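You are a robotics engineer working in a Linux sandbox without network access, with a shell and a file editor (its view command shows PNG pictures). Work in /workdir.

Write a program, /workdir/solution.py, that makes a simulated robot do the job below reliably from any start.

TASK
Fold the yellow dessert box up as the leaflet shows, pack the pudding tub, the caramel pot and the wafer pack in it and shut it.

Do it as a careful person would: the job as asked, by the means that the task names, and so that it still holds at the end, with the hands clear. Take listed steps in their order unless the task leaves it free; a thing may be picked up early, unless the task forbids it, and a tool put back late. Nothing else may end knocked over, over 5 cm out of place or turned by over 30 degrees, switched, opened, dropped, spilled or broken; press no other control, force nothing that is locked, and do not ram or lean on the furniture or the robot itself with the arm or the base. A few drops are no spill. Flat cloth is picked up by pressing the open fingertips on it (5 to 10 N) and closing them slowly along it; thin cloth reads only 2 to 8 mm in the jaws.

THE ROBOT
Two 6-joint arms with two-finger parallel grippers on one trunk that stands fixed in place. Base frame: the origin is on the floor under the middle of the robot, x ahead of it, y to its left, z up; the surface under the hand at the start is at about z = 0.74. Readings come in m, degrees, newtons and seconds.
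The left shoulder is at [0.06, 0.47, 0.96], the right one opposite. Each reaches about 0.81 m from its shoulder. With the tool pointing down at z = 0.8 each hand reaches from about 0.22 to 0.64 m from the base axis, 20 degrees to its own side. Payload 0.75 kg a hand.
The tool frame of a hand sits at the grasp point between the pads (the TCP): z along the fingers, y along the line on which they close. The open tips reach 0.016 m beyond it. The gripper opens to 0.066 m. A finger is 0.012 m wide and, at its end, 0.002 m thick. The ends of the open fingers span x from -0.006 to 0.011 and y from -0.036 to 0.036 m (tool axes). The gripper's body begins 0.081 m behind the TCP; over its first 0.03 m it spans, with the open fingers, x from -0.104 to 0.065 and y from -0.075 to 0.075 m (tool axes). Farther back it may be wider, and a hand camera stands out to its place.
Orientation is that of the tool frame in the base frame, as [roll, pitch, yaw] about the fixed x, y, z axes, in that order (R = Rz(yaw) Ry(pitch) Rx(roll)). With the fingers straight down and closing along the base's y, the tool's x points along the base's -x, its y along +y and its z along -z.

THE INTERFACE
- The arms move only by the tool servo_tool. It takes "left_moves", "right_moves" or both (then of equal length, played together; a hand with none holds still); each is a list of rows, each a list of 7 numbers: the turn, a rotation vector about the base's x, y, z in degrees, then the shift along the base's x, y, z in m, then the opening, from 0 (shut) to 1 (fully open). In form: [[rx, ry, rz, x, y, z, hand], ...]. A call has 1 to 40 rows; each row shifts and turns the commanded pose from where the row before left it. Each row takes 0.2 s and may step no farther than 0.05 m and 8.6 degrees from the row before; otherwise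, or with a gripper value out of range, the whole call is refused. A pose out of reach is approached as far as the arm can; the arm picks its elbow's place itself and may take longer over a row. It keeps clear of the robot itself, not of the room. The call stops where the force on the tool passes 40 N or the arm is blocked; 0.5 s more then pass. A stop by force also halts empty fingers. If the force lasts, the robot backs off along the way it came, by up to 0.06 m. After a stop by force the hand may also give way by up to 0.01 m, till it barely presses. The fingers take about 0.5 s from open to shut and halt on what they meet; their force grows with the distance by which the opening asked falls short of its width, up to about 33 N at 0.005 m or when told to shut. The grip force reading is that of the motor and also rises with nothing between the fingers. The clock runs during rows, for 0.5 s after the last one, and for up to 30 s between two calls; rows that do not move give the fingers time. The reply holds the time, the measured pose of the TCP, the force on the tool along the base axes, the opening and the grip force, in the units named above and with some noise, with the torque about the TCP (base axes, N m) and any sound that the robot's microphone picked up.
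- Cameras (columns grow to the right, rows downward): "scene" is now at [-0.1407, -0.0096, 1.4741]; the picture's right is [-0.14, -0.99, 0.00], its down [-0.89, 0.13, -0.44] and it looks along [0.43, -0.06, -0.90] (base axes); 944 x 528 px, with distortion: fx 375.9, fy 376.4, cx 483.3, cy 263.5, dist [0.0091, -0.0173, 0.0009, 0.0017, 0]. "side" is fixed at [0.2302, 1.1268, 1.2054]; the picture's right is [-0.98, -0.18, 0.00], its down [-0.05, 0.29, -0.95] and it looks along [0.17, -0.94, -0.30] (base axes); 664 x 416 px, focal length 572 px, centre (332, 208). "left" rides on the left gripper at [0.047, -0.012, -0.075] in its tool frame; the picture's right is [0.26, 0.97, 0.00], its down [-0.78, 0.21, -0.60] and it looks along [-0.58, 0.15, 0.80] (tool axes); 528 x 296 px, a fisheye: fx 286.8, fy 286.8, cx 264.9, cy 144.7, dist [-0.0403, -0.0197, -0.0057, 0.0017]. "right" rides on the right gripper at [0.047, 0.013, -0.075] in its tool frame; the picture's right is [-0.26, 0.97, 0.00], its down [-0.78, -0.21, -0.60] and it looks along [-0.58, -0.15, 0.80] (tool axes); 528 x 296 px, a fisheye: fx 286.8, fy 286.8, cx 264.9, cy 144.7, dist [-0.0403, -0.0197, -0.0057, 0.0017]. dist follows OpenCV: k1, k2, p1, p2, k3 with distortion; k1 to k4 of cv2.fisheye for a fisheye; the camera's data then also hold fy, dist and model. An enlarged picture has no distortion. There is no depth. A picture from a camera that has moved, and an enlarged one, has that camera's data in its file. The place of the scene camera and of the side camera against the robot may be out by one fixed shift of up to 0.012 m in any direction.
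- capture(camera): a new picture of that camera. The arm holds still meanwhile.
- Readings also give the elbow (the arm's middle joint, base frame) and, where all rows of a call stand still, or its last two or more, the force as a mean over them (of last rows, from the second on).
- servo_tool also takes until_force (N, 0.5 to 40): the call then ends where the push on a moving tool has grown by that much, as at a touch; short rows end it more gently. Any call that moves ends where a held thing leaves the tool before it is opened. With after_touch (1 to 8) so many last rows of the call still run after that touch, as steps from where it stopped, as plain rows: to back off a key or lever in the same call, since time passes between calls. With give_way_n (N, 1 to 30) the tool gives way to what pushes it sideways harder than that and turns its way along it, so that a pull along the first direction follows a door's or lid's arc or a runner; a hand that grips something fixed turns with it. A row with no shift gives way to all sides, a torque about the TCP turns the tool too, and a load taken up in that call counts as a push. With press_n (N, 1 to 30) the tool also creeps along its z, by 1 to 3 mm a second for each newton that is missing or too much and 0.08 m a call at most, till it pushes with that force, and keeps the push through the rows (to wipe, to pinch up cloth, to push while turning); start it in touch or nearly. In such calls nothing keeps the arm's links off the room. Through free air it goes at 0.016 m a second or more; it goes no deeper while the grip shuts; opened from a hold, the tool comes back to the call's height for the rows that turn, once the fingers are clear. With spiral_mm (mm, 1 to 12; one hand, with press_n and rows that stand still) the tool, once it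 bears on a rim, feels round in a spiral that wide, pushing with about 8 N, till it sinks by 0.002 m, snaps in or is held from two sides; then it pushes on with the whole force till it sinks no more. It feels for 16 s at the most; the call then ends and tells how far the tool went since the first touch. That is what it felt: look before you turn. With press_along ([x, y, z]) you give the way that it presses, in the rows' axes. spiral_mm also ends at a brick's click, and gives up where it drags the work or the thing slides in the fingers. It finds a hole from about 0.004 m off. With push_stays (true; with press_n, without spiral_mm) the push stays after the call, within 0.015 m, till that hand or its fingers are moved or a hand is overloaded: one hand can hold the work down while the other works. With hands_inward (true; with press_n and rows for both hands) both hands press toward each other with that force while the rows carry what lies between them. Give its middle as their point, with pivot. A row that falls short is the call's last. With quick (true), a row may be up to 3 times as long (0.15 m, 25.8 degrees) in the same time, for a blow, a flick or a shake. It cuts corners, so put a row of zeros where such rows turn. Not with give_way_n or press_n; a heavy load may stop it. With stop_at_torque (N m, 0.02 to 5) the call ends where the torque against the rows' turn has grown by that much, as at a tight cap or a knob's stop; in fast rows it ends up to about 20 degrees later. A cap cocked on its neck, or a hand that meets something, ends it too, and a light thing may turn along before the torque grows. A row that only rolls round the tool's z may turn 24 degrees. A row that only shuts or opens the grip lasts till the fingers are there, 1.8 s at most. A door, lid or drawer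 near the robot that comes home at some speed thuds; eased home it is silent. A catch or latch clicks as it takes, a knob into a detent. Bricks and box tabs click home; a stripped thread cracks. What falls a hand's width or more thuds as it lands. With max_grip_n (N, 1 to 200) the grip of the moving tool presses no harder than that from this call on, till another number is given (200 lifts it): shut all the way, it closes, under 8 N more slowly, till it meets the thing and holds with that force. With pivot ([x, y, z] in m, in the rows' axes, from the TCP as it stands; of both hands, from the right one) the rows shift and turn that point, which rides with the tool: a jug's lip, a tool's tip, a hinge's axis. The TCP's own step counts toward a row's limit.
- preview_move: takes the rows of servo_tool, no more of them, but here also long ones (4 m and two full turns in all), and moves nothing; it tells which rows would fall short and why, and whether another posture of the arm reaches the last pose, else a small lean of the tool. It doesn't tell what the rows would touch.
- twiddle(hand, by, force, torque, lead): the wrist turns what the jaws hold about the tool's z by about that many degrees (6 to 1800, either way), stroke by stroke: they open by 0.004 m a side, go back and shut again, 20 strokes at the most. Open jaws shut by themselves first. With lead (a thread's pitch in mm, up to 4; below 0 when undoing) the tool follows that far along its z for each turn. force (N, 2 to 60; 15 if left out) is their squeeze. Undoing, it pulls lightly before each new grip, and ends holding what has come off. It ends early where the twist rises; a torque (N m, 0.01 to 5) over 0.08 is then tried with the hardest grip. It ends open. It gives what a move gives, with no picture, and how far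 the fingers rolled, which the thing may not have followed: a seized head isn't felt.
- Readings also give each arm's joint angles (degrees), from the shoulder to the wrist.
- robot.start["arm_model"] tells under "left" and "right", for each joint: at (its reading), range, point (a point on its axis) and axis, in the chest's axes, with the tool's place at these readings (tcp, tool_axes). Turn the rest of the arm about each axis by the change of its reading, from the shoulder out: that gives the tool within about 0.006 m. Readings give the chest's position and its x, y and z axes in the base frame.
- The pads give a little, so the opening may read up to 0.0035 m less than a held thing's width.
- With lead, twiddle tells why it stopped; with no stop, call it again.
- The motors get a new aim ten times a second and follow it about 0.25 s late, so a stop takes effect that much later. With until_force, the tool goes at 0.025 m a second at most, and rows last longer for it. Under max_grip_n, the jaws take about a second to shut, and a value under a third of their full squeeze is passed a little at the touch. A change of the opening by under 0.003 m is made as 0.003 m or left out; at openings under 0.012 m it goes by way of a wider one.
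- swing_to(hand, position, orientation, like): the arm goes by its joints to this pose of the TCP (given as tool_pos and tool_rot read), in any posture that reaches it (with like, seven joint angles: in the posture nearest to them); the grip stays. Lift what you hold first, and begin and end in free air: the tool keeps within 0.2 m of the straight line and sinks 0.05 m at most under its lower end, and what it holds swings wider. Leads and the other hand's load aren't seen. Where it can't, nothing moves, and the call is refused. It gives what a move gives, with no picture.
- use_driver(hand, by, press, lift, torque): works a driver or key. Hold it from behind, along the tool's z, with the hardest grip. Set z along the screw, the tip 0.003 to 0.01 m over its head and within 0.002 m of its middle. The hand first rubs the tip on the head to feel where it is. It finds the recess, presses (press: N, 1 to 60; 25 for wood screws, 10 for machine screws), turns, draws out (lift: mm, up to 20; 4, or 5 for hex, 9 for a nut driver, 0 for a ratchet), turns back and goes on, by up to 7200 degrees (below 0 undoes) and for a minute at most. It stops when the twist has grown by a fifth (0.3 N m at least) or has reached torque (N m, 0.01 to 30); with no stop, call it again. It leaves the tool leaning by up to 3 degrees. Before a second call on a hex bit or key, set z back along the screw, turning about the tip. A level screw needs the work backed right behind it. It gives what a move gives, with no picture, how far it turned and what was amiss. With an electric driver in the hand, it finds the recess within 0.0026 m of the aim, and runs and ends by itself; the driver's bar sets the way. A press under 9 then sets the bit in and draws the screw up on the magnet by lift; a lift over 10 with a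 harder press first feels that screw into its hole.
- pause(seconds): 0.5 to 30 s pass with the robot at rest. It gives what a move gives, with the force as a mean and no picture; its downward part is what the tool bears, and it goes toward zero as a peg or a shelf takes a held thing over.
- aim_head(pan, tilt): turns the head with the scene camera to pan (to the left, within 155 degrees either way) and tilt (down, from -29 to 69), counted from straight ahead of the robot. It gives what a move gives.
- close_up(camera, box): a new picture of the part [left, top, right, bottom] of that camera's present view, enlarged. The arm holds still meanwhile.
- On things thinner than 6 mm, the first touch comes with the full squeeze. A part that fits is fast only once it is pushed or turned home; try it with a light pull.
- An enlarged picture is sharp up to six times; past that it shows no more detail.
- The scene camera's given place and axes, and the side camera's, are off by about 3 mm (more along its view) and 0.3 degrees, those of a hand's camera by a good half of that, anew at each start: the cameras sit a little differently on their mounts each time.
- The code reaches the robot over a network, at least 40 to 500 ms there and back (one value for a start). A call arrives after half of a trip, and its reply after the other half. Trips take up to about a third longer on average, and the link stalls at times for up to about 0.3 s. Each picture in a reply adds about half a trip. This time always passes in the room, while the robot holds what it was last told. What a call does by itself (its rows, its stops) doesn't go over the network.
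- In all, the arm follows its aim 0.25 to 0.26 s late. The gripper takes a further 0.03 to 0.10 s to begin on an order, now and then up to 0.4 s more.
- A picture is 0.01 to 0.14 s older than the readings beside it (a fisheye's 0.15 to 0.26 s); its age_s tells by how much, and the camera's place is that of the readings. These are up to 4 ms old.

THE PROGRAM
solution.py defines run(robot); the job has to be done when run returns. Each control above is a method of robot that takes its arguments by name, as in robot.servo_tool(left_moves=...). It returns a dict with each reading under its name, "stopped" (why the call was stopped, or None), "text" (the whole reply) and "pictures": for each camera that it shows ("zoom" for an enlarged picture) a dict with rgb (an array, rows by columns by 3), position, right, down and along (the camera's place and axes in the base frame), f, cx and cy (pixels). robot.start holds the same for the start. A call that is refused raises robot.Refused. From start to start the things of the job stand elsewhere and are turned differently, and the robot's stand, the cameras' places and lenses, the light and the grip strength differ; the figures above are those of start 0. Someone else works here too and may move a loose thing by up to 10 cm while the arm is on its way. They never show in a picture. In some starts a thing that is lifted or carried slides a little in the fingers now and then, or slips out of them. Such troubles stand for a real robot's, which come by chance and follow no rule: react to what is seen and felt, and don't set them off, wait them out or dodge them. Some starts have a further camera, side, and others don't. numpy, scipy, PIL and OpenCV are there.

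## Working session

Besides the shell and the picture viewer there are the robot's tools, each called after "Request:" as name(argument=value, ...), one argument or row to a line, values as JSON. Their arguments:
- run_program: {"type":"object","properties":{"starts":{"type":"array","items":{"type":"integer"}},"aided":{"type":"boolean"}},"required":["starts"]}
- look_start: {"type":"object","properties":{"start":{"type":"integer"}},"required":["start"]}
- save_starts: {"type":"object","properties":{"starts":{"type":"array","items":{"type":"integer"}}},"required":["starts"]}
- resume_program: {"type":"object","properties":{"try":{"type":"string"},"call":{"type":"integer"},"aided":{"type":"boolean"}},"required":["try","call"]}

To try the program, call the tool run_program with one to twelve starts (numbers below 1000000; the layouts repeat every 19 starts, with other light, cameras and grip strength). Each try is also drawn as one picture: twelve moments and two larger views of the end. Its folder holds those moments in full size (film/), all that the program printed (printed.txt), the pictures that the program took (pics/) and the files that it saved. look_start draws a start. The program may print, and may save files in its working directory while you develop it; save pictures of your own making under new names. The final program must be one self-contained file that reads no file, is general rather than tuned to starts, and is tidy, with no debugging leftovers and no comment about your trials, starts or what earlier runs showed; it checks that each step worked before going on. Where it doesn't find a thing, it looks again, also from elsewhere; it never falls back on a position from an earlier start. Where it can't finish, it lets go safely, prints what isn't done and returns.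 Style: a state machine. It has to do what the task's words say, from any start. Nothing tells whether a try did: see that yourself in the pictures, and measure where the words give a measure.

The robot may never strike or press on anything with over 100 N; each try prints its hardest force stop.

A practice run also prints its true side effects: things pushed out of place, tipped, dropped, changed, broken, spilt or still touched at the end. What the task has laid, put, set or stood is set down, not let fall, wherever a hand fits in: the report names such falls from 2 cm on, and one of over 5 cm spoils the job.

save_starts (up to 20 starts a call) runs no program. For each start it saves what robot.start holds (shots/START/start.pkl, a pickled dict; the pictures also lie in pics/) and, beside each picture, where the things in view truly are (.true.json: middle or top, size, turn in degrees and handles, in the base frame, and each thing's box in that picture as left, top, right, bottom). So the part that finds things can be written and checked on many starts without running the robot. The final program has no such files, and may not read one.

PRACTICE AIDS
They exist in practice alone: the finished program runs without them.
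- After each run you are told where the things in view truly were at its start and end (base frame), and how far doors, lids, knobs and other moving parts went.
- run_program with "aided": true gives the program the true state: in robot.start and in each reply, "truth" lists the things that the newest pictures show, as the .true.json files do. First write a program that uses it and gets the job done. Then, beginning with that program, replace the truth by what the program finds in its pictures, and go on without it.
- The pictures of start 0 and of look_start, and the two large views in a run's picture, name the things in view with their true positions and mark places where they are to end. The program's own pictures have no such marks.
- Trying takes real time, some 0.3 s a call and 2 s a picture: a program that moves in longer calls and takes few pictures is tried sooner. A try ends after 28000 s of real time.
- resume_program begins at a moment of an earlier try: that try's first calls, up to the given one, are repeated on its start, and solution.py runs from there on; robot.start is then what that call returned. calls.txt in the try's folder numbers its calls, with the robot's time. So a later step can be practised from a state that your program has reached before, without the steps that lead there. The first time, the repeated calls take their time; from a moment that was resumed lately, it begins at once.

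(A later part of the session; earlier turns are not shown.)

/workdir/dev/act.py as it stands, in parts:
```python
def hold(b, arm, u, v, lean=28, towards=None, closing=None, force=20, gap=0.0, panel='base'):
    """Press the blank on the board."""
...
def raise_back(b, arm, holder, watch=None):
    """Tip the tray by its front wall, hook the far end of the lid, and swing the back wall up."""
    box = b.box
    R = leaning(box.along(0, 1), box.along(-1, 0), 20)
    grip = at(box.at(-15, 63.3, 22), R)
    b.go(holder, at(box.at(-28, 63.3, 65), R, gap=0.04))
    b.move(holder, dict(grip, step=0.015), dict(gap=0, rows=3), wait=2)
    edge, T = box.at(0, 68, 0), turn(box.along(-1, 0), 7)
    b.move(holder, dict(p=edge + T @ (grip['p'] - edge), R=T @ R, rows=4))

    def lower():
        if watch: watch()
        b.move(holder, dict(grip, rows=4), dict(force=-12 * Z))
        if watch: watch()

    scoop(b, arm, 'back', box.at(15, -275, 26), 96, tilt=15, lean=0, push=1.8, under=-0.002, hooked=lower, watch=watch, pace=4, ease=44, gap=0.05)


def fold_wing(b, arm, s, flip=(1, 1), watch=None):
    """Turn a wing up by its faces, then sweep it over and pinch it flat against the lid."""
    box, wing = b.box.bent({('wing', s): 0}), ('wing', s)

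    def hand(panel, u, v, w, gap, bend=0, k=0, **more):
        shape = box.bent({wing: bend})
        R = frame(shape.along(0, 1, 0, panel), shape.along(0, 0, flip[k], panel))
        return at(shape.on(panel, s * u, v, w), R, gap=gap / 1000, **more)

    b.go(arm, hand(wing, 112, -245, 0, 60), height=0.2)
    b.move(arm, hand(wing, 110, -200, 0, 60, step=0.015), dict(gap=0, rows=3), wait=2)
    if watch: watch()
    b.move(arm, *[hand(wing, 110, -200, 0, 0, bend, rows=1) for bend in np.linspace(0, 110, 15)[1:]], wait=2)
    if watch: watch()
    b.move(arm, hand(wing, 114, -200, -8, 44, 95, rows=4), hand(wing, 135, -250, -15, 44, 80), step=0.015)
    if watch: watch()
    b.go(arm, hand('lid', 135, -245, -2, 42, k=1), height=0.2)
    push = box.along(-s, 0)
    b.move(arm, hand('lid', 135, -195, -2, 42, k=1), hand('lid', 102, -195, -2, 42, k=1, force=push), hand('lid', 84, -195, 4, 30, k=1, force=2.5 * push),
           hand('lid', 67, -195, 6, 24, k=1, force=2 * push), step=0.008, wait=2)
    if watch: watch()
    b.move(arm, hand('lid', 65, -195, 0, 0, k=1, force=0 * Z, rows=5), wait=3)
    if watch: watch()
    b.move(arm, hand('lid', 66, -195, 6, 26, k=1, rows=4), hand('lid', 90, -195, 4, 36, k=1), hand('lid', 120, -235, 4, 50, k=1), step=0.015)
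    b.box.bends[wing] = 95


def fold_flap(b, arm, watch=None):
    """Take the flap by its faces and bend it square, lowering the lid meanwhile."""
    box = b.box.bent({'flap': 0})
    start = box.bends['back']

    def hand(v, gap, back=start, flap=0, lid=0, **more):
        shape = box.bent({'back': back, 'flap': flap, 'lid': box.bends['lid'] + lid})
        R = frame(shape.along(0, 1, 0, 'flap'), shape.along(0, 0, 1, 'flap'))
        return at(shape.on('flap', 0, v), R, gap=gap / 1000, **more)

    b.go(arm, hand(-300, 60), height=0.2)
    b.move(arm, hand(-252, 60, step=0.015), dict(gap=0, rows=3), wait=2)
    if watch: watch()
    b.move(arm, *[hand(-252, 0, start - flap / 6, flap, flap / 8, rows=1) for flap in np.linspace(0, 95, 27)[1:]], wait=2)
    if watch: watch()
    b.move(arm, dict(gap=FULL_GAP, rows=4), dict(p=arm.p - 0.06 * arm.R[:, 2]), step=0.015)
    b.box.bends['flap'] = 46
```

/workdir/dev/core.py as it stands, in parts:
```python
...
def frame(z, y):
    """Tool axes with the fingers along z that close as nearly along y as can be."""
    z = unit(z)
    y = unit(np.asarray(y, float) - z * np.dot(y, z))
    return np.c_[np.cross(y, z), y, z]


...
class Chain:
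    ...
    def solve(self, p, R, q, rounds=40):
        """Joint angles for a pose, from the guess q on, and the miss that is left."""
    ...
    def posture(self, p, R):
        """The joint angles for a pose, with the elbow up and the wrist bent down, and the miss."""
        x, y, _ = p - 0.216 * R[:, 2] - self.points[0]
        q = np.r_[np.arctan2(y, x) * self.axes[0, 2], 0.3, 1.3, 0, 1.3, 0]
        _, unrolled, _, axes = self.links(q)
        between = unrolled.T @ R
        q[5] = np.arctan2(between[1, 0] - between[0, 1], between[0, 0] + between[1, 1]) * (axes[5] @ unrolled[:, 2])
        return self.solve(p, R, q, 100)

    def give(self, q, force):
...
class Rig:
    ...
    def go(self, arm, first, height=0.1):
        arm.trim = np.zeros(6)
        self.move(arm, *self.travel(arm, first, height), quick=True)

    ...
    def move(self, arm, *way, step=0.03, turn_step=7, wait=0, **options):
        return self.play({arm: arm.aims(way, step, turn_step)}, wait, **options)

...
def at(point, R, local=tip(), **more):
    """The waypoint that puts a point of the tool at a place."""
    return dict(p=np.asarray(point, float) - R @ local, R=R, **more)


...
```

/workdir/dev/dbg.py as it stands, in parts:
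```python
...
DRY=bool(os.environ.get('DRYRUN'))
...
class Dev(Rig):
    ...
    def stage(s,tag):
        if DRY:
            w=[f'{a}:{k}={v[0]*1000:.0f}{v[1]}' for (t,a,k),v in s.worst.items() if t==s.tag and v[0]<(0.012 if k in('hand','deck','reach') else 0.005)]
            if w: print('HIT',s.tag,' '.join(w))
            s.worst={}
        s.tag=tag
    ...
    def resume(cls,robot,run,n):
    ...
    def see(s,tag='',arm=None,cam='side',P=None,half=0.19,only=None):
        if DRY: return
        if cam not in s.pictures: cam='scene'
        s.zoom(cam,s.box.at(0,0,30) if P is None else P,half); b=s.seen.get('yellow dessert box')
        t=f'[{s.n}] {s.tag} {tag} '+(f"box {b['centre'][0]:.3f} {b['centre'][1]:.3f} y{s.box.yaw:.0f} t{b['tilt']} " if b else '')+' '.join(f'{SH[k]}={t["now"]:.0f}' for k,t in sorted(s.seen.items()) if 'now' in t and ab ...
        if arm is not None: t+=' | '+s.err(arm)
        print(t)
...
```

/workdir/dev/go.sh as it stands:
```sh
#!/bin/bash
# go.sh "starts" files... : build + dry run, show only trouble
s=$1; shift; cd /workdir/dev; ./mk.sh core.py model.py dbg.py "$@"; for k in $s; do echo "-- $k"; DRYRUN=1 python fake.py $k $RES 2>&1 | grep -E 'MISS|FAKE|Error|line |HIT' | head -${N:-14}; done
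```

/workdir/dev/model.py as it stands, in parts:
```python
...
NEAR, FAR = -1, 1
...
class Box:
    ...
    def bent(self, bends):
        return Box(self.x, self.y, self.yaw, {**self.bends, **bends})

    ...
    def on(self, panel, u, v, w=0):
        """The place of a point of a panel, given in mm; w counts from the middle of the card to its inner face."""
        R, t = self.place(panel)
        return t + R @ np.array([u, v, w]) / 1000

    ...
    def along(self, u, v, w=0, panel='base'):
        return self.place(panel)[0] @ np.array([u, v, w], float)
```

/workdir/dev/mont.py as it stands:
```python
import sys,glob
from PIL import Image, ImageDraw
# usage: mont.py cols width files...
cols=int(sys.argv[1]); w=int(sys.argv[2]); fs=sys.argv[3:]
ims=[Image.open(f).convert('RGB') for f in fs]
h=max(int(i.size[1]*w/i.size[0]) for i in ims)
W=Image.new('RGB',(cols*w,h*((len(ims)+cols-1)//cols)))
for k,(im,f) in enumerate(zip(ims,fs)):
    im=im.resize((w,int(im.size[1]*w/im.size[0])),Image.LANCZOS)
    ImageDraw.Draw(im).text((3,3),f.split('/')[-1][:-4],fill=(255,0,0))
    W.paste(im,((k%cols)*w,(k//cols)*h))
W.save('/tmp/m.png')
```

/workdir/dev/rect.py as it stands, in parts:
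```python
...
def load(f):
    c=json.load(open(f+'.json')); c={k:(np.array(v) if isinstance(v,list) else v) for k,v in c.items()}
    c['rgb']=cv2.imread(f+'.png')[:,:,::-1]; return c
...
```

Request:
resume_program(
  try="042_start3",
  call=165,
  aided=true,
)

```text
start 3: the program ran to its end; ended at 380 s after 35 calls; force stops 0; side effects: gift box is still touched; picture: runs/043_start3/film.png
truly, at the start (base frame, m): yellow dessert box middle [0.445, -0.038, 0.757], turned -179.0 degrees; pudding tub middle [0.307, 0.147, 0.772], turned -135.0 degrees; yellow dessert box inside top [0.445, -0.04, 0.759], turned -179.0 degrees; caramel pot middle [0.568, 0.239, 0.772], turned 138.0 degrees; wafer pack middle [0.409, 0.225, 0.772], turned 167.0 degrees; yellow dessert box right side middle [0.329, -0.039, 0.757], turned to 0.0 degrees (shut 90.0, open 0.0); yellow dessert box right back ear middle [0.33, -0.13, 0.757], turned to 0.0 degrees (shut 90.0, open 0.0); yellow dessert box back wall middle [0.446, -0.129, 0.757], turned to -0.0 degrees (shut 90.0, open 0.0); yellow dessert box right front ear middle [0.328, 0.053, 0.757], turned to -0.0 degrees (shut 90.0, open 0.0); white prep board middle [0.445, -0.04, 0.748], turned -89.0 degrees; yellow dessert box right lid wing middle [0.342, -0.218, 0.757], turned to 0.0 degrees (shut 90.0, open 0.0); yellow dessert box front wall middle [0.444, 0.053, 0.757], turned to -0.0 degrees (shut 90.0, open 0.0); yellow dessert box wall top middle [0.444, 0.08, 0.757], turned to -0.0 degrees (shut 90.0, open 0.0); yellow dessert box lid middle [0.447, -0.214, 0.757], turned to 0.0 degrees (shut 90.0, open 0.0); yellow dessert box inner wall middle [0.443, 0.107, 0.757], turned to 0.0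 degrees (shut 90.0, open 0.0); yellow dessert box left side middle [0.561, -0.037, 0.757], turned to 0.0 degrees (shut 90.0, open 0.0)
truly, at the end (base frame, m): yellow dessert box middle [0.398, -0.037, 0.757], turned -177.0 degrees; pudding tub middle [0.307, 0.147, 0.772], turned -135.0 degrees; yellow dessert box inside top [0.398, -0.039, 0.759], turned -177.0 degrees; caramel pot middle [0.568, 0.239, 0.772], turned 138.0 degrees; wafer pack middle [0.409, 0.225, 0.772], turned 167.0 degrees; white prep board middle [0.445, -0.04, 0.748], turned -89.0 degrees; yellow dessert box back wall middle [0.403, -0.125, 0.769], turned to 27.6 degrees (shut 90.0, open 0.0); yellow dessert box lid flap middle [0.409, -0.252, 0.865], turned to 50.2 degrees (shut 90.0, open 0.0); yellow dessert box right back ear middle [0.336, -0.105, 0.782], turned to 88.9 degrees (shut 90.0, open 0.0); yellow dessert box left back ear middle [0.466, -0.1, 0.782], turned to 83.1 degrees (shut 90.0, open 0.0); yellow dessert box inner wall middle [0.395, 0.022, 0.783], turned to 95.0 degrees (shut 90.0, open 0.0); yellow dessert box front wall middle [0.394, 0.029, 0.782], turned to 89.4 degrees (shut 90.0, open 0.0); yellow dessert box wall top middle [0.394, 0.026, 0.806], turned to 84.1 degrees (shut 90.0, open 0.0); yellow dessert box right side middle [0.306, -0.042, 0.782], turned to 89.0 degrees (shut 90.0, open 0.0); yellow dessert box left side middle [0.49, -0.032, 0.782], turned to 88.9 degrees (shut 90.0, open 0.0); yellow dessert box lid middle [0.406, -0.198, 0.813], turned to 5.1 degrees (shut 90.0, open 0.0)
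truly, parts that move: yellow dessert box right side turns from 90 (shut) to 0 (open) degrees: 0 at the start, 0 to 89 on the way, 89 at the end; yellow dessert box right back ear turns from 90 (shut) to 0 (open) degrees: 0 at the start, 0 to 88.9 on the way, 88.9 at the end; yellow dessert box back wall turns from 90 (shut) to 0 (open) degrees: -0 at the start, -0 to 34.4 on the way, 27.6 at the end; yellow dessert box right front ear turns from 90 (shut) to 0 (open) degrees: -0 at the start, -0 to 89.6 on the way, 89.6 at the end; yellow dessert box right lid wing turns from 90 (shut) to 0 (open) degrees: 0 at the start, -0.6 to 142.5 on the way, 76.4 at the end; yellow dessert box front wall turns from 90 (shut) to 0 (open) degrees: -0 at the start, -0 to 90 on the way, 89.4 at the end; yellow dessert box wall top turns from 90 (shut) to 0 (open) degrees: -0 at the start, -0 to 85.4 on the way, 84.1 at the end; yellow dessert box lid turns from 90 (shut) to 0 (open) degrees: 0 at the start, -1.5 to 5.5 on the way, 5.1 at the end
[168] wing-1  box 0.400 -0.040 y1 t0 B=30 | e[ 0  0 -5] r[0 0 0] F[-4 -1  2] g2.0/24
[170] wing-1  box 0.400 -0.040 y1 t0 B=34 L=-2 Fl=-17 Wn=107 | e[-2 -3 -7] r[0 0 1] F[-4 -5  1] g2.0/24
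[172] wing-1  box 0.400 -0.039 y1 t0 B=30 Wn=54 | e[-3 -1 -3] r[0 0 1] F[ 6  4 -3] g44.2/0
[175] wing-1  box 0.405 -0.029 y8 t0 B=29 L=4 Wn=103 | e[ 0 -1 -4] r[ 0  1 -1] F[-11  -3   4] g24.5/1
[177] wing-1  box 0.406 -0.028 y8 t0 B=34 Wn=142 | e[-1 -2 -5] r[0 0 0] F[-8 -4  5] g0.5/24
[179] wing-1  box 0.406 -0.028 y8 t0 B=34 Wn=76 | e[-1 -1 -1] r[0 0 1] F[ 8  1 -5] g50.0/0
[182] wing1  box 0.405 -0.028 y8 t0 B=30 Wf=1 | e[-1  1 -2] r[0 0 0] F[-5 -1  3] g2.0/24
[184] wing1  box 0.405 -0.028 y8 t0 B=31 Wf=109 L=1 Fl=-23 | e[ 1 -2 -5] r[ 0  0 -1] F[13  3 -6] g2.0/24
[186] wing1  box 0.405 -0.028 y8 t0 B=29 Wf=55 | e[-2 -1 -5] r[-1  0  0] F[ 0 -1 -6] g44.0/0
[189] wing1  box 0.400 -0.033 y3 t0 B=29 Wf=98 L=4 | e[  7 -11   2] r[ 0 -1 -1] F[16 -1 -1] g24.8/2
[191] wing1  box 0.400 -0.034 y2 t0 B=32 Wf=91 | e[  9 -11   3] r[ 0  0 -2] F[ 1 -2  4] g0.0/19
[193] wing1  box 0.400 -0.034 y2 t0 B=34 Wf=64 | e[ 0 -2 -2] r[0 0 0] F[-11  -1   3] g50.3/0
[196] flap  box 0.400 -0.034 y2 t0 B=33 L=5 | e[-1  0 -3] r[0 0 0] F[0 0 4] g2.0/24
[198] flap  box 0.398 -0.038 y3 t0 B=26 L=5 Fl=98 | e[ 3 -3  1] r[-1 -1  0] F[ -8 -11   3] g2.0/24
[200] flap  box 0.398 -0.037 y3 t0 B=28 L=5 Fl=50 | e[-1 -1 -1] r[0 0 0] F[ -9 -11   0] g65.6/0
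```

```bash
cd /workdir/dev; python - <<'EOF'
s=open('act.py').read()
old=s[s.index("def fold_wing("):s.index("def fold_flap(")]
new='''def fold_wing(b, arm, s, flip=1, watch=None):
    """Turn a wing up by its faces, then take wing and lid from outside and pinch the fold flat."""
    box = b.box

    def jaws(roll, out, v, gap, **more):
        c, n = np.cos(np.radians(roll)), np.sin(np.radians(roll))
        R = frame(box.along(0, 1, 0, 'lid'), flip * box.along(-s * n, 0, c, 'lid'))
        return at(box.on('lid', s * (87.1 + out * c), v, out * n), R, gap=gap / 1000, **more)

    b.go(arm, jaws(0, 24, -245, 60), height=0.2)
    b.move(arm, jaws(0, 23, -200, 60, step=0.015), dict(gap=0, rows=3), wait=2)
    if watch: watch()
    b.move(arm, *[jaws(roll, 23, -200, 0, rows=1) for roll in np.linspace(0, 110, 15)[1:]], wait=2)
    if watch: watch()
    b.move(arm, jaws(95, 28, -200, 44, rows=4), jaws(95, 45, -295, 50), jaws(120, -12, -295, 66), jaws(120, -12, -195, 66), step=0.02)
    if watch: watch()
    way = [jaws(180 - half, 34 * np.cos(np.radians(half)) - 13, -195, 68 * np.sin(np.radians(half)), rows=2) for half in np.linspace(60, 0, 11)]
    b.move(arm, *way[:5], wait=1)
    if watch: watch()
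    b.move(arm, *way[5:], wait=3)
    if watch: watch()
    b.move(arm, jaws(160, 14, -195, 30, rows=3), jaws(135, 0, -195, 66, rows=4), jaws(135, -5, -295, 66), step=0.02)
    b.box.bends['wing', s] = 95


'''
s=s.replace(old,new)
open('act.py','w').write(s)
EOF
cat > e26.py <<'EOF'
def run(robot):
    b=Dev.resume(robot,'042_start3',165); A=b.right; H=b.left
    w=lambda:b.see('',A,cam='scene',half=.16,P=b.box.at(0,-170,90),only='B L Fl Wn Wf')
    for s in NEAR,FAR:
        b.stage(f'wing{s}'); fold_wing(b,A,s,watch=w); w()
    b.stage('flap'); fold_flap(b,A,watch=w); w(); b.stage('')
EOF
RES="042_start3 165" ./go.sh 3 act.py e26.py
```

```text
-- 3
HIT wing-1 r:flap=0@-65,-183,88/125 r:lid=2@-75,-179,92/89
MISS right 0.0031 [  13.   33.  101.   66.   57. -175.]
FAKE: reach right 0.0059 [  13.   31.  101.   68.   57. -175.]
FAKE: reach right 0.0053 [  13.   31.  101.   68.   57. -175.]
FAKE: reach right 0.0053 [  13.   31.  101.   68.   57. -175.]
MISS right 0.0255 [  13.   32.  101.   66.   57. -175.]
MISS right 0.0481 [  13.   32.  102.   67.   57. -175.]
MISS right 0.0706 [  13.   32.  103.   67.   56. -175.]
MISS right 0.0929 [  13.   32.  103.   67.   56. -175.]
MISS right 0.1148 [  13.   32.  103.   67.   56. -175.]
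MISS right 0.1361 [  13.   32.  103.   67.   56. -175.]
FAKE: reach right 0.0053 [  13.   30.  101.   68.   57. -175.]
FAKE: reach right 0.0053 [  13.   30.  102.   69.   57. -175.]
FAKE: reach right 0.0053 [  12.   30.  102.   69.   57. -175.]
```

```bash
cd /workdir/dev; sed -i 's/def fold_wing(b, arm, s, flip=1, watch=None)/def fold_wing(b, arm, s, watch=None)/; s/flip \* box.along(-s \* n, 0, c, .lid.))/box.along(n, 0, -s * c, '"'lid'"'))/' act.py; grep -n "R = frame(box.along(0, 1, 0, 'lid')" act.py; RES="042_start3 165" ./go.sh 3 act.py e26.py
```

```text
203:        R = frame(box.along(0, 1, 0, 'lid'), box.along(n, 0, -s * c, 'lid'))
-- 3
HIT wing-1 r:flap=0@-65,-183,88/125 r:lid=2@-75,-179,92/89
MISS right 0.1121 [   7.   34.   92.   59.   65. -175.]
FAKE: reach right 0.0079 [   1.   25.   88.   58.   74. -175.]
FAKE: reach right 0.0053 [   3.   27.   90.   61.   71. -175.]
FAKE: reach right 0.0053 [   4.   29.   91.   62.   68. -175.]
FAKE: reach right 0.0053 [   5.   31.   92.   64.   66. -175.]
FAKE: reach right 0.0053 [   6.   33.   92.   63.   64. -175.]
FAKE: reach right 0.0053 [   6.   33.   92.   61.   65. -175.]
MISS right 0.1161 [  11.   38.   92.   63.   60. -175.]
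MISS right 0.1161 [  11.   38.   92.   63.   60. -175.]
FAKE: reach right 0.0053 [   7.   34.   92.   64.   63. -175.]
FAKE: reach right 0.0053 [   9.   35.   91.   65.   62. -175.]
FAKE: reach right 0.0053 [  10.   36.   91.   66.   61. -175.]
FAKE: reach right 0.0053 [  11.   37.   91.   66.   60. -175.]
```

```bash
cd /workdir/dev; python - <<'EOF'
s=open('core.py').read()
s=s.replace("        return self.solve(p, R, q, 100)\n","""        found = self.solve(p, R, q, 100)
        if found[1] > 1e-4:
            found = min(found, self.solve(p, R, found[0] * [1, 1, 1, 1, 1, -1], 100), key=lambda f: f[1])
        return found
""")
open('core.py','w').write(s)
EOF
RES="042_start3 165" ./go.sh 3 act.py e26.py
```

```text
-- 3
HIT wing-1 r:flap=0@-65,-183,88/125 r:lid=2@-75,-179,92/89
HIT wing1 r:flap=0@71,-180,88/-30 r:lid=2@81,-176,92/7
```

Request:
resume_program(
  try="042_start3",
  call=165,
  aided=true,
)

```text
start 3: the program crashed; ended at 349 s after 19 calls; force stops 1, the hardest at 40 N; side effects: gift box is still touched; picture: runs/044_start3/film.png
truly, at the start (base frame, m): yellow dessert box middle [0.445, -0.038, 0.757], turned -179.0 degrees; pudding tub middle [0.307, 0.147, 0.772], turned -135.0 degrees; yellow dessert box inside top [0.445, -0.04, 0.759], turned -179.0 degrees; caramel pot middle [0.568, 0.239, 0.772], turned 138.0 degrees; wafer pack middle [0.409, 0.225, 0.772], turned 167.0 degrees; yellow dessert box right side middle [0.329, -0.039, 0.757], turned to 0.0 degrees (shut 90.0, open 0.0); yellow dessert box right back ear middle [0.33, -0.13, 0.757], turned to 0.0 degrees (shut 90.0, open 0.0); yellow dessert box back wall middle [0.446, -0.129, 0.757], turned to -0.0 degrees (shut 90.0, open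 0.0); yellow dessert box right front ear middle [0.328, 0.053, 0.757], turned to -0.0 degrees (shut 90.0, open 0.0); white prep board middle [0.445, -0.04, 0.748], turned -89.0 degrees; yellow dessert box right lid wing middle [0.342, -0.218, 0.757], turned to 0.0 degrees (shut 90.0, open 0.0); yellow dessert box front wall middle [0.444, 0.053, 0.757], turned to -0.0 degrees (shut 90.0, open 0.0); yellow dessert box wall top middle [0.444, 0.08, 0.757], turned to -0.0 degrees (shut 90.0, open 0.0); yellow dessert box lid middle [0.447, -0.214, 0.757], turned to 0.0 degrees (shut 90.0, open 0.0); yellow dessert box inner wall middle [0.443, 0.107, 0.757], turned to 0.0 degrees (shut 90.0, open 0.0); yellow dessert box left side middle [0.561, -0.037, 0.757], turned to 0.0 degrees (shut 90.0, open 0.0)
truly, at the end (base frame, m): yellow dessert box middle [0.4, -0.038, 0.757], turned -179.0 degrees; pudding tub middle [0.307, 0.147, 0.772], turned -135.0 degrees; yellow dessert box inside top [0.4, -0.039, 0.759], turned -179.0 degrees; caramel pot middle [0.568, 0.239, 0.772], turned 138.0 degrees; wafer pack middle [0.409, 0.225, 0.772], turned 167.0 degrees; white prep board middle [0.445, -0.04, 0.748], turned -89.0 degrees; yellow dessert box back wall middle [0.401, -0.127, 0.767], turned to 22.2 degrees (shut 90.0, open 0.0); yellow dessert box right back ear middle [0.336, -0.102, 0.782], turned to 88.9 degrees (shut 90.0, open 0.0); yellow dessert box left back ear middle [0.466, -0.103, 0.782], turned to 83.1 degrees (shut 90.0, open 0.0); yellow dessert box left lid wing middle [0.499, -0.202, 0.812], turned to 54.9 degrees (shut 90.0, open 0.0); yellow dessert box inner wall middle [0.399, 0.022, 0.783], turned to 95.0 degrees (shut 90.0, open 0.0); yellow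 dessert box front wall middle [0.399, 0.029, 0.782], turned to 89.4 degrees (shut 90.0, open 0.0); yellow dessert box wall top middle [0.399, 0.026, 0.806], turned to 84.2 degrees (shut 90.0, open 0.0); yellow dessert box right side middle [0.308, -0.039, 0.782], turned to 89.0 degrees (shut 90.0, open 0.0); yellow dessert box left side middle [0.492, -0.036, 0.782], turned to 88.9 degrees (shut 90.0, open 0.0); yellow dessert box left front ear middle [0.462, 0.027, 0.782], turned to 89.6 degrees (shut 90.0, open 0.0)
truly, parts that move: yellow dessert box right side turns from 90 (shut) to 0 (open) degrees: 0 at the start, 0 to 89 on the way, 89 at the end; yellow dessert box right back ear turns from 90 (shut) to 0 (open) degrees: 0 at the start, 0 to 88.9 on the way, 88.9 at the end; yellow dessert box back wall turns from 90 (shut) to 0 (open) degrees: -0 at the start, -0 to 34.3 on the way, 22.2 at the end; yellow dessert box right front ear turns from 90 (shut) to 0 (open) degrees: -0 at the start, -0 to 89.6 on the way, 89.6 at the end; yellow dessert box right lid wing turns from 90 (shut) to 0 (open) degrees: 0 at the start, -0.5 to 107.4 on the way, 54.2 at the end; yellow dessert box front wall turns from 90 (shut) to 0 (open) degrees: -0 at the start, -0 to 89.4 on the way, 89.4 at the end; yellow dessert box wall top turns from 90 (shut) to 0 (open) degrees: -0 at the start, -0 to 84.2 on the way, 84.2 at the end; yellow dessert box lid turns from 90 (shut) to 0 (open) degrees: 0 at the start, -5.6 to 0 on the way, -1.1 at the end
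[168] wing-1  box 0.400 -0.040 y1 t0 B=30 | e[ 2 -1 -4] r[0 0 0] F[-3 -2  2] g2.0/24
[170] wing-1  box 0.400 -0.039 y0 t0 B=34 L=-6 Fl=-18 Wn=107 | e[-3 -4 -7] r[0 0 1] F[-8 -6  4] g2.0/24
[172] wing-1  box 0.400 -0.039 y1 t0 B=17 L=-2 Wn=54 | e[ 0 -1 -4] r[0 0 0] F[-5 -1  4] g65.6/0
[174] wing-1  box 0.400 -0.039 y1 t0 B=22 L=-2 Wn=54 | e[ 0  1 -2] r[0 0 0] F[-7 -1  2] g39.8/0
[176] wing-1  box 0.400 -0.039 y1 t0 B=23 L=-2 Fl=-5 Wn=54 | e[ 0 -1 -4] r[0 0 0] F[-7  0  3] g0.0/19
[178] wing-1  box 0.400 -0.038 y1 t0 B=23 L=-2 Fl=-5 | e[ 0 -1 -2] r[0 0 1] F[-3  0 -4] g65.6/0
[181] wing1  box 0.400 -0.038 y1 t0 B=22 Wf=2 | e[ 2  1 -2] r[0 0 0] F[-6 -1  4] g2.0/24
[183] wing1  box 0.400 -0.038 y1 t0 B=18 Wf=108 L=-1 Fl=-18 | e[-1  0 -4] r[0 1 0] F[ 7  1 -7] g2.0/24
  STOP stopped in row 19 (right hand): the force on the tool passed its limit at 40 N (the readings are from after the stop); the commanded pose is now the m
Traceback (most recent call last):
  File "solution.py", line 686, in run
    b.stage(f'wing{s}'); fold_wing(b,A,s,watch=w); w()
                         ~~~~~~~~~^^^^^^^^^^^^^^^
  File "solution.py", line 654, in fold_wing
    b.move(arm, jaws(95, 28, -200, 44, rows=4), jaws(95, 45, -295, 50), jaws(120, -12, -295, 66), jaws(120, -12, -195, 66), step=0.02)
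    ~~~~~~^^^^^^^^^^^^^^^^^^^^^^^^^^^^^^^^^^^^^^^^^^^^^^^^^^^^^^^^^^^^^^^^^^^^^^^^^^^^^^^^^^^^^^^^^^^^^^^^^^^^^^^^^^^^^^^^^^^^^^^^^^^^
  File "solution.py", line 389, in move
    r=super().move(arm,*way,**k)
  File "solution.py", line 238, in move
    return self.play({arm: arm.aims(way, step, turn_step)}, wait, **options)
           ~~~~~~~~~^^^^^^^^^^^^^^^^^^^^^^^^^^^^^^^^^^^^^^^^^^^^^^^^^^^^^^^^
  File "solution.py", line 232, in play
    raise Setback(why)
<run_path>.Setback: stopped in row 19 (right hand): the force on the tool passed its limit at 40 N (the readings are from after the stop); the commanded pose is now the measured one
```

```bash
cd /workdir/dev; python mont.py 3 600 $(ls ../runs/044_start3/pics/*zoom*.png | sed -n '2,5p;8p') $(ls ../runs/044_start3/film/*.png | tail -1); python - <<'EOF'
import pickle
with open('/workdir/runs/044_start3/snap.pkl','rb') as f:
    while True:
        try: m,d,A,pics,rd=pickle.load(f)
        except EOFError: break
print(m); print('\n'.join(l for l in rd['text'].split('\n') if l.startswith('right')))
EOF
```

```text
184
right_tool_pos: [0.5327, -0.28, 0.8204]
right_tool_rot: [119.9, -52.1, 148.5]
right_contact_force: [5.0, 0.3, -0.9]
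right_ft_torque: [0.06, 0.13, 0.13]
right_opening: 0.066
right_grip_force: 0.1
right_joint angles: [0.1, 47.9, 0.0, 93.7, 84.2, 71.7, 6.4]
right_elbow: [0.3229, -0.4688, 1.1169]
right joints allow a turn about the tool's z of: [160.0, -180.0]
```

View /tmp/m.png

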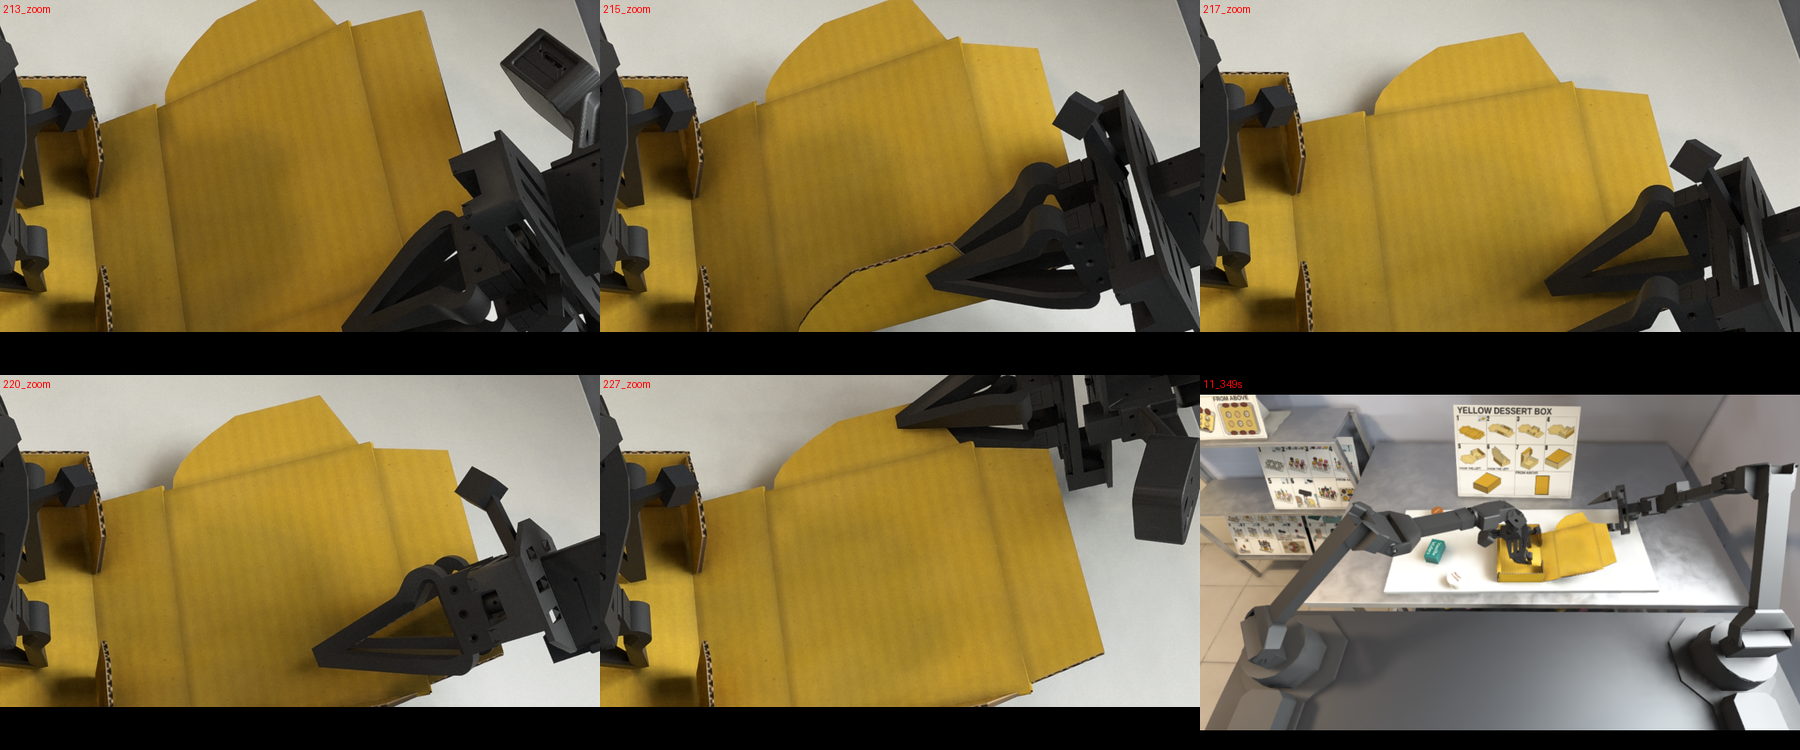

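```bash
cd /workdir/dev; python - <<'EOF'
s=open('act.py').read()
s=s.replace("b.move(arm, jaws(95, 28, -200, 44, rows=4), jaws(95, 45, -295, 50), jaws(120, -12, -295, 66), jaws(120, -12, -195, 66), step=0.02)",
"b.move(arm, jaws(95, 28, -200, 44, rows=4), jaws(95, 40, -305, 50), dict(rows=2), jaws(120, -15, -305, 66), dict(rows=3), jaws(120, -12, -195, 66), step=0.02, wait=1)")
s=s.replace("box.at(15, -275, 26), 96, tilt=15, lean=0, push=1.8, under=-0.002, hooked=lower, watch=watch, pace=4, ease=44, gap=0.05)","box.at(15, -275, 26), 112, tilt=15, lean=0, push=1.8, under=-0.002, hooked=lower, watch=watch, pace=4, ease=52, gap=0.05)")
s=s.replace("""    start = box.bends['back']

    def hand(v, gap, back=start, flap=0, lid=0, **more):
        shape = box.bent({'back': back, 'flap': flap, 'lid': box.bends['lid'] + lid})""","""
    def hand(v, gap, t=0, **more):
        shape = box.bent({k: box.bends[k] + t * (end - box.bends[k]) for k, end in (('back', 16), ('lid', 16), ('flap', 95))})""")
s=s.replace("*[hand(-252, 0, start - flap / 6, flap, flap / 8, rows=1) for flap in np.linspace(0, 95, 27)[1:]]","*[hand(-252, 0, t, rows=1) for t in np.linspace(0, 1, 27)[1:]]")
open('act.py','w').write(s)
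EOF
cat > e27.py <<'EOF'
def run(robot):
    b=Dev.resume(robot,'040_start3',155); A=b.right; H=b.left
EOF
cat > e27.py <<'EOF'
def run(robot):
    b=Dev.resume(robot,'040_start3',144); A=b.right; H=b.left
    w=lambda:b.see('',A,cam='scene',half=.18,P=b.box.at(0,-150,100),only='B L Fl Wn Wf')
    b.stage('back'); raise_back(b,A,H,watch=w); w()
    if DRY: b.box.bends.update(back=38,lid=10)
    b.stage('hold'); b.move(H,dict(force=0*Z),dict(gap=0.04,rows=3),dict(p=H.p-0.06*H.R[:,2])); w()
    hold(b,H,0,-30,lean=22,towards=(0,1),gap=0.06,force=22)
    for s in NEAR,FAR:
        w(); b.stage(f'wing{s}'); fold_wing(b,A,s,watch=w)
    w(); b.stage('flap'); fold_flap(b,A,watch=w); w(); b.stage('')
EOF
RES="040_start3 144" ./go.sh 3 act.py e27.py
```

```text
-- 3
HIT back l:rim=4@-19,62,37/74 l:front=5@-19,65,38/74 r:hand=0@17,13,211/45
HIT hold l:rim=4@-19,62,37/74
HIT wing-1 r:flap=0@-65,-170,102/148
HIT wing1 r:lim=3@112,-223,200/171 r:flap=0@71,-167,102/-18
HIT flap r:flap=0@5,-199,104/51
```

```bash
cd /workdir/dev; python - <<'EOF'
s=open('act.py').read()
s=s.replace("box.at(15, -275, 26), 112, tilt=15, lean=0, push=1.8, under=-0.002, hooked=lower, watch=watch, pace=4, ease=52, gap=0.05)","box.at(15, -275, 26), 96, tilt=15, lean=0, push=1.8, under=-0.002, hooked=lower, watch=watch, pace=4, ease=44, gap=0.05)")
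old=s[s.index("def fold_wing("):s.index("def fold_flap(")]
new='''def wing_jaws(box, s, roll, out, v, gap, flip=1, **more):
    """The waypoint with the fingers along a wing's crease, rolled round it and so far out from it."""
    c, n = np.cos(np.radians(roll)), np.sin(np.radians(roll))
    R = frame(box.along(0, 1, 0, 'lid'), flip * box.along(-s * n, 0, c, 'lid'))
    return at(box.on('lid', s * (87.1 + out * c), v, out * n), R, gap=gap / 1000, **more)


def turn_wing(b, arm, s, watch=None):
    """Turn a wing up by its faces; the lid is bent forward meanwhile, so that it stays steep."""
    box = b.box
    b.go(arm, wing_jaws(box, s, 0, 24, -250, 60), height=0.2)
    b.move(arm, dict(rows=2), wing_jaws(box, s, 0, 23, -200, 60, step=0.015), dict(gap=0, rows=3), wait=2)
    if watch: watch()
    shapes = [box.bent({'lid': lid}) for lid in np.linspace(box.bends['lid'], 48, 18)]
    b.move(arm, *[wing_jaws(shape, s, roll, 23, -200, 0, rows=1) for shape, roll in zip(shapes, np.linspace(0, 112, 18))], wait=2)
    if watch: watch()
    b.move(arm, wing_jaws(shapes[-1], s, 95, 28, -200, 50, rows=4), wing_jaws(shapes[-1], s, 95, 40, -290, 50))
    b.box.bends.update({('wing', s): 55, 'lid': 20})


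def pinch_wing(b, arm, s, watch=None):
    """Take wing and lid from outside, and pinch the fold flat."""
    box = b.box

    def jaws(*place, **more):
        return wing_jaws(box, s, *place, -s, **more)

    b.go(arm, jaws(120, -15, -305, 66), height=0.2)
    b.move(arm, dict(rows=3), jaws(120, -12, -195, 66), step=0.02, wait=1)
    if watch: watch()
    way = [jaws(180 - half, 34 * np.cos(np.radians(half)) - 13, -195, 68 * np.sin(np.radians(half)), rows=2) for half in np.linspace(60, 0, 11)]
    b.move(arm, *way[:5], wait=1)
    if watch: watch()
    b.move(arm, *way[5:], wait=3)
    if watch: watch()
    b.move(arm, jaws(160, 14, -195, 30, rows=3), jaws(135, 0, -195, 66, rows=4), jaws(135, -5, -300, 66), step=0.02)
    b.box.bends['wing', s] = 95


'''
s=s.replace(old,new)
open('act.py','w').write(s)
EOF
cat > e26.py <<'EOF'
def run(robot):
    b=Dev.resume(robot,'042_start3',165); A=b.right; H=b.left
    w=lambda:b.see('',A,cam='scene',half=.2,P=b.box.at(0,-150,100),only='B L Fl Wn Wf')
    for s in NEAR,FAR:
        b.stage(f'turn{s}'); turn_wing(b,A,s,watch=w); w(); b.stage(f'pinch{s}'); pinch_wing(b,A,s,watch=w); w()
    b.stage('flap'); fold_flap(b,A,watch=w); w(); b.stage('')
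EOF
RES="042_start3 165" ./go.sh 3 act.py e26.py
```

```text
-- 3
HIT pinch-1 r:flap=0@-65,-165,104/156 r:lid=2@-75,-161,108/121
HIT turn1 r:flap=5@115,-166,108/-7
HIT pinch1 r:flap=0@71,-163,104/-8 r:lid=2@81,-158,108/29
HIT flap r:flap=0@5,-200,117/46 r:lid=1@5,-199,104/51
```

Request:
resume_program(
  try="042_start3",
  call=165,
  aided=true,
)

```text
start 3: the program crashed; ended at 330 s after 11 calls; force stops 1, the hardest at 58 N; side effects: gift box is still touched; gift box flap is still touched; gb board is still touched; picture: runs/045_start3/film.png
truly, at the start (base frame, m): yellow dessert box middle [0.445, -0.038, 0.757], turned -179.0 degrees; pudding tub middle [0.307, 0.147, 0.772], turned -135.0 degrees; yellow dessert box inside top [0.445, -0.04, 0.759], turned -179.0 degrees; caramel pot middle [0.568, 0.239, 0.772], turned 138.0 degrees; wafer pack middle [0.409, 0.225, 0.772], turned 167.0 degrees; yellow dessert box right side middle [0.329, -0.039, 0.757], turned to 0.0 degrees (shut 90.0, open 0.0); yellow dessert box right back ear middle [0.33, -0.13, 0.757], turned to 0.0 degrees (shut 90.0, open 0.0); yellow dessert box back wall middle [0.446, -0.129, 0.757], turned to -0.0 degrees (shut 90.0, open 0.0); yellow dessert box right front ear middle [0.328, 0.053, 0.757], turned to -0.0 degrees (shut 90.0, open 0.0); white prep board middle [0.445, -0.04, 0.748], turned -89.0 degrees; yellow dessert box right lid wing middle [0.342, -0.218, 0.757], turned to 0.0 degrees (shut 90.0, open 0.0); yellow dessert box front wall middle [0.444, 0.053, 0.757], turned to -0.0 degrees (shut 90.0, open 0.0); yellow dessert box wall top middle [0.444, 0.08, 0.757], turned to -0.0 degrees (shut 90.0, open 0.0); yellow dessert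 box lid middle [0.447, -0.214, 0.757], turned to 0.0 degrees (shut 90.0, open 0.0); yellow dessert box inner wall middle [0.443, 0.107, 0.757], turned to 0.0 degrees (shut 90.0, open 0.0); yellow dessert box left side middle [0.561, -0.037, 0.757], turned to 0.0 degrees (shut 90.0, open 0.0)
truly, at the end (base frame, m): yellow dessert box middle [0.402, -0.033, 0.757], turned -177.0 degrees; pudding tub middle [0.307, 0.147, 0.772], turned -135.0 degrees; yellow dessert box inside top [0.402, -0.035, 0.759], turned -177.0 degrees; caramel pot middle [0.568, 0.239, 0.772], turned 138.0 degrees; wafer pack middle [0.409, 0.225, 0.772], turned 167.0 degrees; yellow dessert box lid flap middle [0.414, -0.265, 0.848], turned to -2.5 degrees (shut 90.0, open 0.0); white prep board middle [0.445, -0.04, 0.748], turned -89.0 degrees; yellow dessert box back wall middle [0.407, -0.123, 0.763], turned to 13.0 degrees (shut 90.0, open 0.0); yellow dessert box lid middle [0.411, -0.197, 0.803], turned to 21.5 degrees (shut 90.0, open 0.0); yellow dessert box right back ear middle [0.34, -0.1, 0.782], turned to 88.9 degrees (shut 90.0, open 0.0); yellow dessert box right lid wing middle [0.313, -0.197, 0.817], turned to 55.8 degrees (shut 90.0, open 0.0); yellow dessert box left back ear middle [0.471, -0.096, 0.782], turned to 83.1 degrees (shut 90.0, open 0.0); yellow dessert box inner wall middle [0.399, 0.026, 0.783], turned to 95.0 degrees (shut 90.0, open 0.0); yellow dessert box front wall middle [0.398, 0.033, 0.782], turned to 89.4 degrees (shut 90.0, open 0.0); yellow dessert box wall top middle [0.399, 0.03, 0.806], turned to 84.2 degrees (shut 90.0, open 0.0); yellow dessert box right side middle [0.31, -0.038, 0.782], turned to 89.0 degrees (shut 90.0, open 0.0)
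truly, parts that move: yellow dessert box right side turns from 90 (shut) to 0 (open) degrees: 0 at the start, 0 to 89 on the way, 89 at the end; yellow dessert box right back ear turns from 90 (shut) to 0 (open) degrees: 0 at the start, 0 to 88.9 on the way, 88.9 at the end; yellow dessert box back wall turns from 90 (shut) to 0 (open) degrees: -0 at the start, -0 to 34.4 on the way, 13 at the end; yellow dessert box right front ear turns from 90 (shut) to 0 (open) degrees: -0 at the start, -0 to 89.6 on the way, 89.6 at the end; yellow dessert box right lid wing turns from 90 (shut) to 0 (open) degrees: 0 at the start, -0.6 to 109.3 on the way, 55.8 at the end; yellow dessert box front wall turns from 90 (shut) to 0 (open) degrees: -0 at the start, -0 to 89.4 on the way, 89.4 at the end; yellow dessert box wall top turns from 90 (shut) to 0 (open) degrees: -0 at the start, -0 to 84.2 on the way, 84.2 at the end; yellow dessert box lid turns from 90 (shut) to 0 (open) degrees: 0 at the start, 0 to 47.1 on the way, 21.5 at the end
[168] turn-1  box 0.400 -0.040 y1 t0 B=30 | e[ 0  0 -4] r[0 0 0] F[-5 -1  0] g2.0/24
[170] turn-1  box 0.401 -0.035 y2 t0 B=24 L=47 Fl=-18 Wn=109 | e[  1 -13  -6] r[-2  0  1] F[-11 -18   6] g2.4/24
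[172] turn-1  box 0.401 -0.035 y2 t0 B=34 Wn=56 | e[-2 -2 -2] r[0 0 0] F[ 0  0 -5] g50.2/0
[175] pinch-1  box 0.401 -0.035 y2 t0 L=58 Wn=46 | e[ 6 -2  1] r[ 1  0 -1] F[-4 -6  7] g66.0/0
  STOP stopped in row 14 (right hand): the force on the tool passed its limit at 58 N (the readings are from after the stop); the commanded pose is now the m
Traceback (most recent call last):
  File "solution.py", line 699, in run
    b.stage(f'turn{s}'); turn_wing(b,A,s,watch=w); w(); b.stage(f'pinch{s}'); pinch_wing(b,A,s,watch=w); w()
                                                                              ~~~~~~~~~~^^^^^^^^^^^^^^^
  File "solution.py", line 671, in pinch_wing
    b.move(arm, *way[:5], wait=1)
    ~~~~~~^^^^^^^^^^^^^^^^^^^^^^^
  File "solution.py", line 389, in move
    r=super().move(arm,*way,**k)
  File "solution.py", line 238, in move
    return self.play({arm: arm.aims(way, step, turn_step)}, wait, **options)
           ~~~~~~~~~^^^^^^^^^^^^^^^^^^^^^^^^^^^^^^^^^^^^^^^^^^^^^^^^^^^^^^^^
  File "solution.py", line 232, in play
    raise Setback(why)
<run_path>.Setback: stopped in row 14 (right hand): the force on the tool passed its limit at 58 N (the readings are from after the stop); the commanded pose is now the measured one
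```

```bash
cd /workdir/dev; python mont.py 3 600 $(ls ../runs/045_start3/pics/*zoom*.png | sed -n '2,4p') $(ls ../runs/045_start3/film/*.png | tail -1); python - <<'EOF'
import pickle
with open('/workdir/runs/045_start3/snap.pkl','rb') as f:
    while True:
        try: m,d,A,pics,rd=pickle.load(f)
        except EOFError: break
        if m in(170,172,175): print(m,{k:(v.get('now'),v.get('centre')) for k,v in d['seen'].items() if k in('lid','back wall','lid flap','right lid wing','left lid wing')}, d['box']['bends']['lid'],d['box']['bends']['back'])
EOF
```

```text
170 {'right lid wing': (109.3, [0.323, -0.153, 0.843]), 'back wall': (23.8, [0.403, -0.124, 0.767]), 'lid': (47.1, [0.405, -0.166, 0.835]), 'lid flap': (-18.0, [0.406, -0.198, 0.908])} 47.1 23.8
172 {'back wall': (34.4, [0.403, -0.121, 0.771]), 'right lid wing': (55.8, [0.308, -0.169, 0.846])} 20 34.4
175 {'right lid wing': (45.8, [0.306, -0.175, 0.819]), 'back wall': (0.1, [0.404, -0.125, 0.757]), 'lid flap': (-0.4, [0.407, -0.224, 0.879]), 'lid': (np.float64(58.457748771463194), None)} 58.457748771463194 0.1
```

View /tmp/m.png

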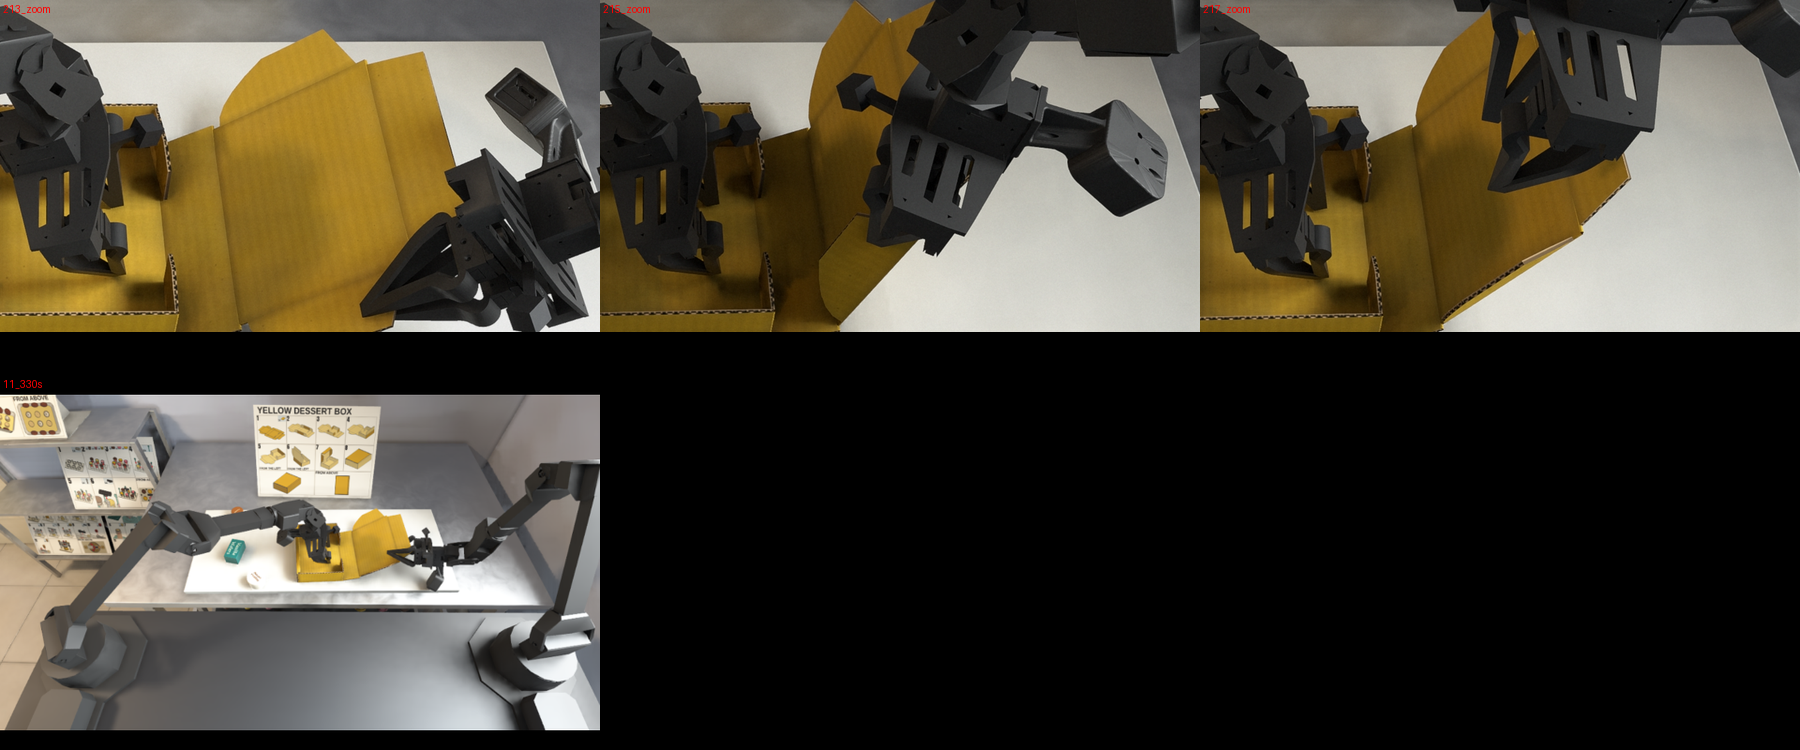

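```bash
cd /workdir/dev; ls ../runs/045_start3/pics/ | grep png; python mont.py 2 700 $(ls ../runs/045_start3/pics/*zoom*.png | tail -1) $(ls ../runs/045_start3/film/*.png | sed -n '9p')
```

```text
210_zoom.png
213_zoom.png
215_zoom.png
217_zoom.png
221_zoom.png
```

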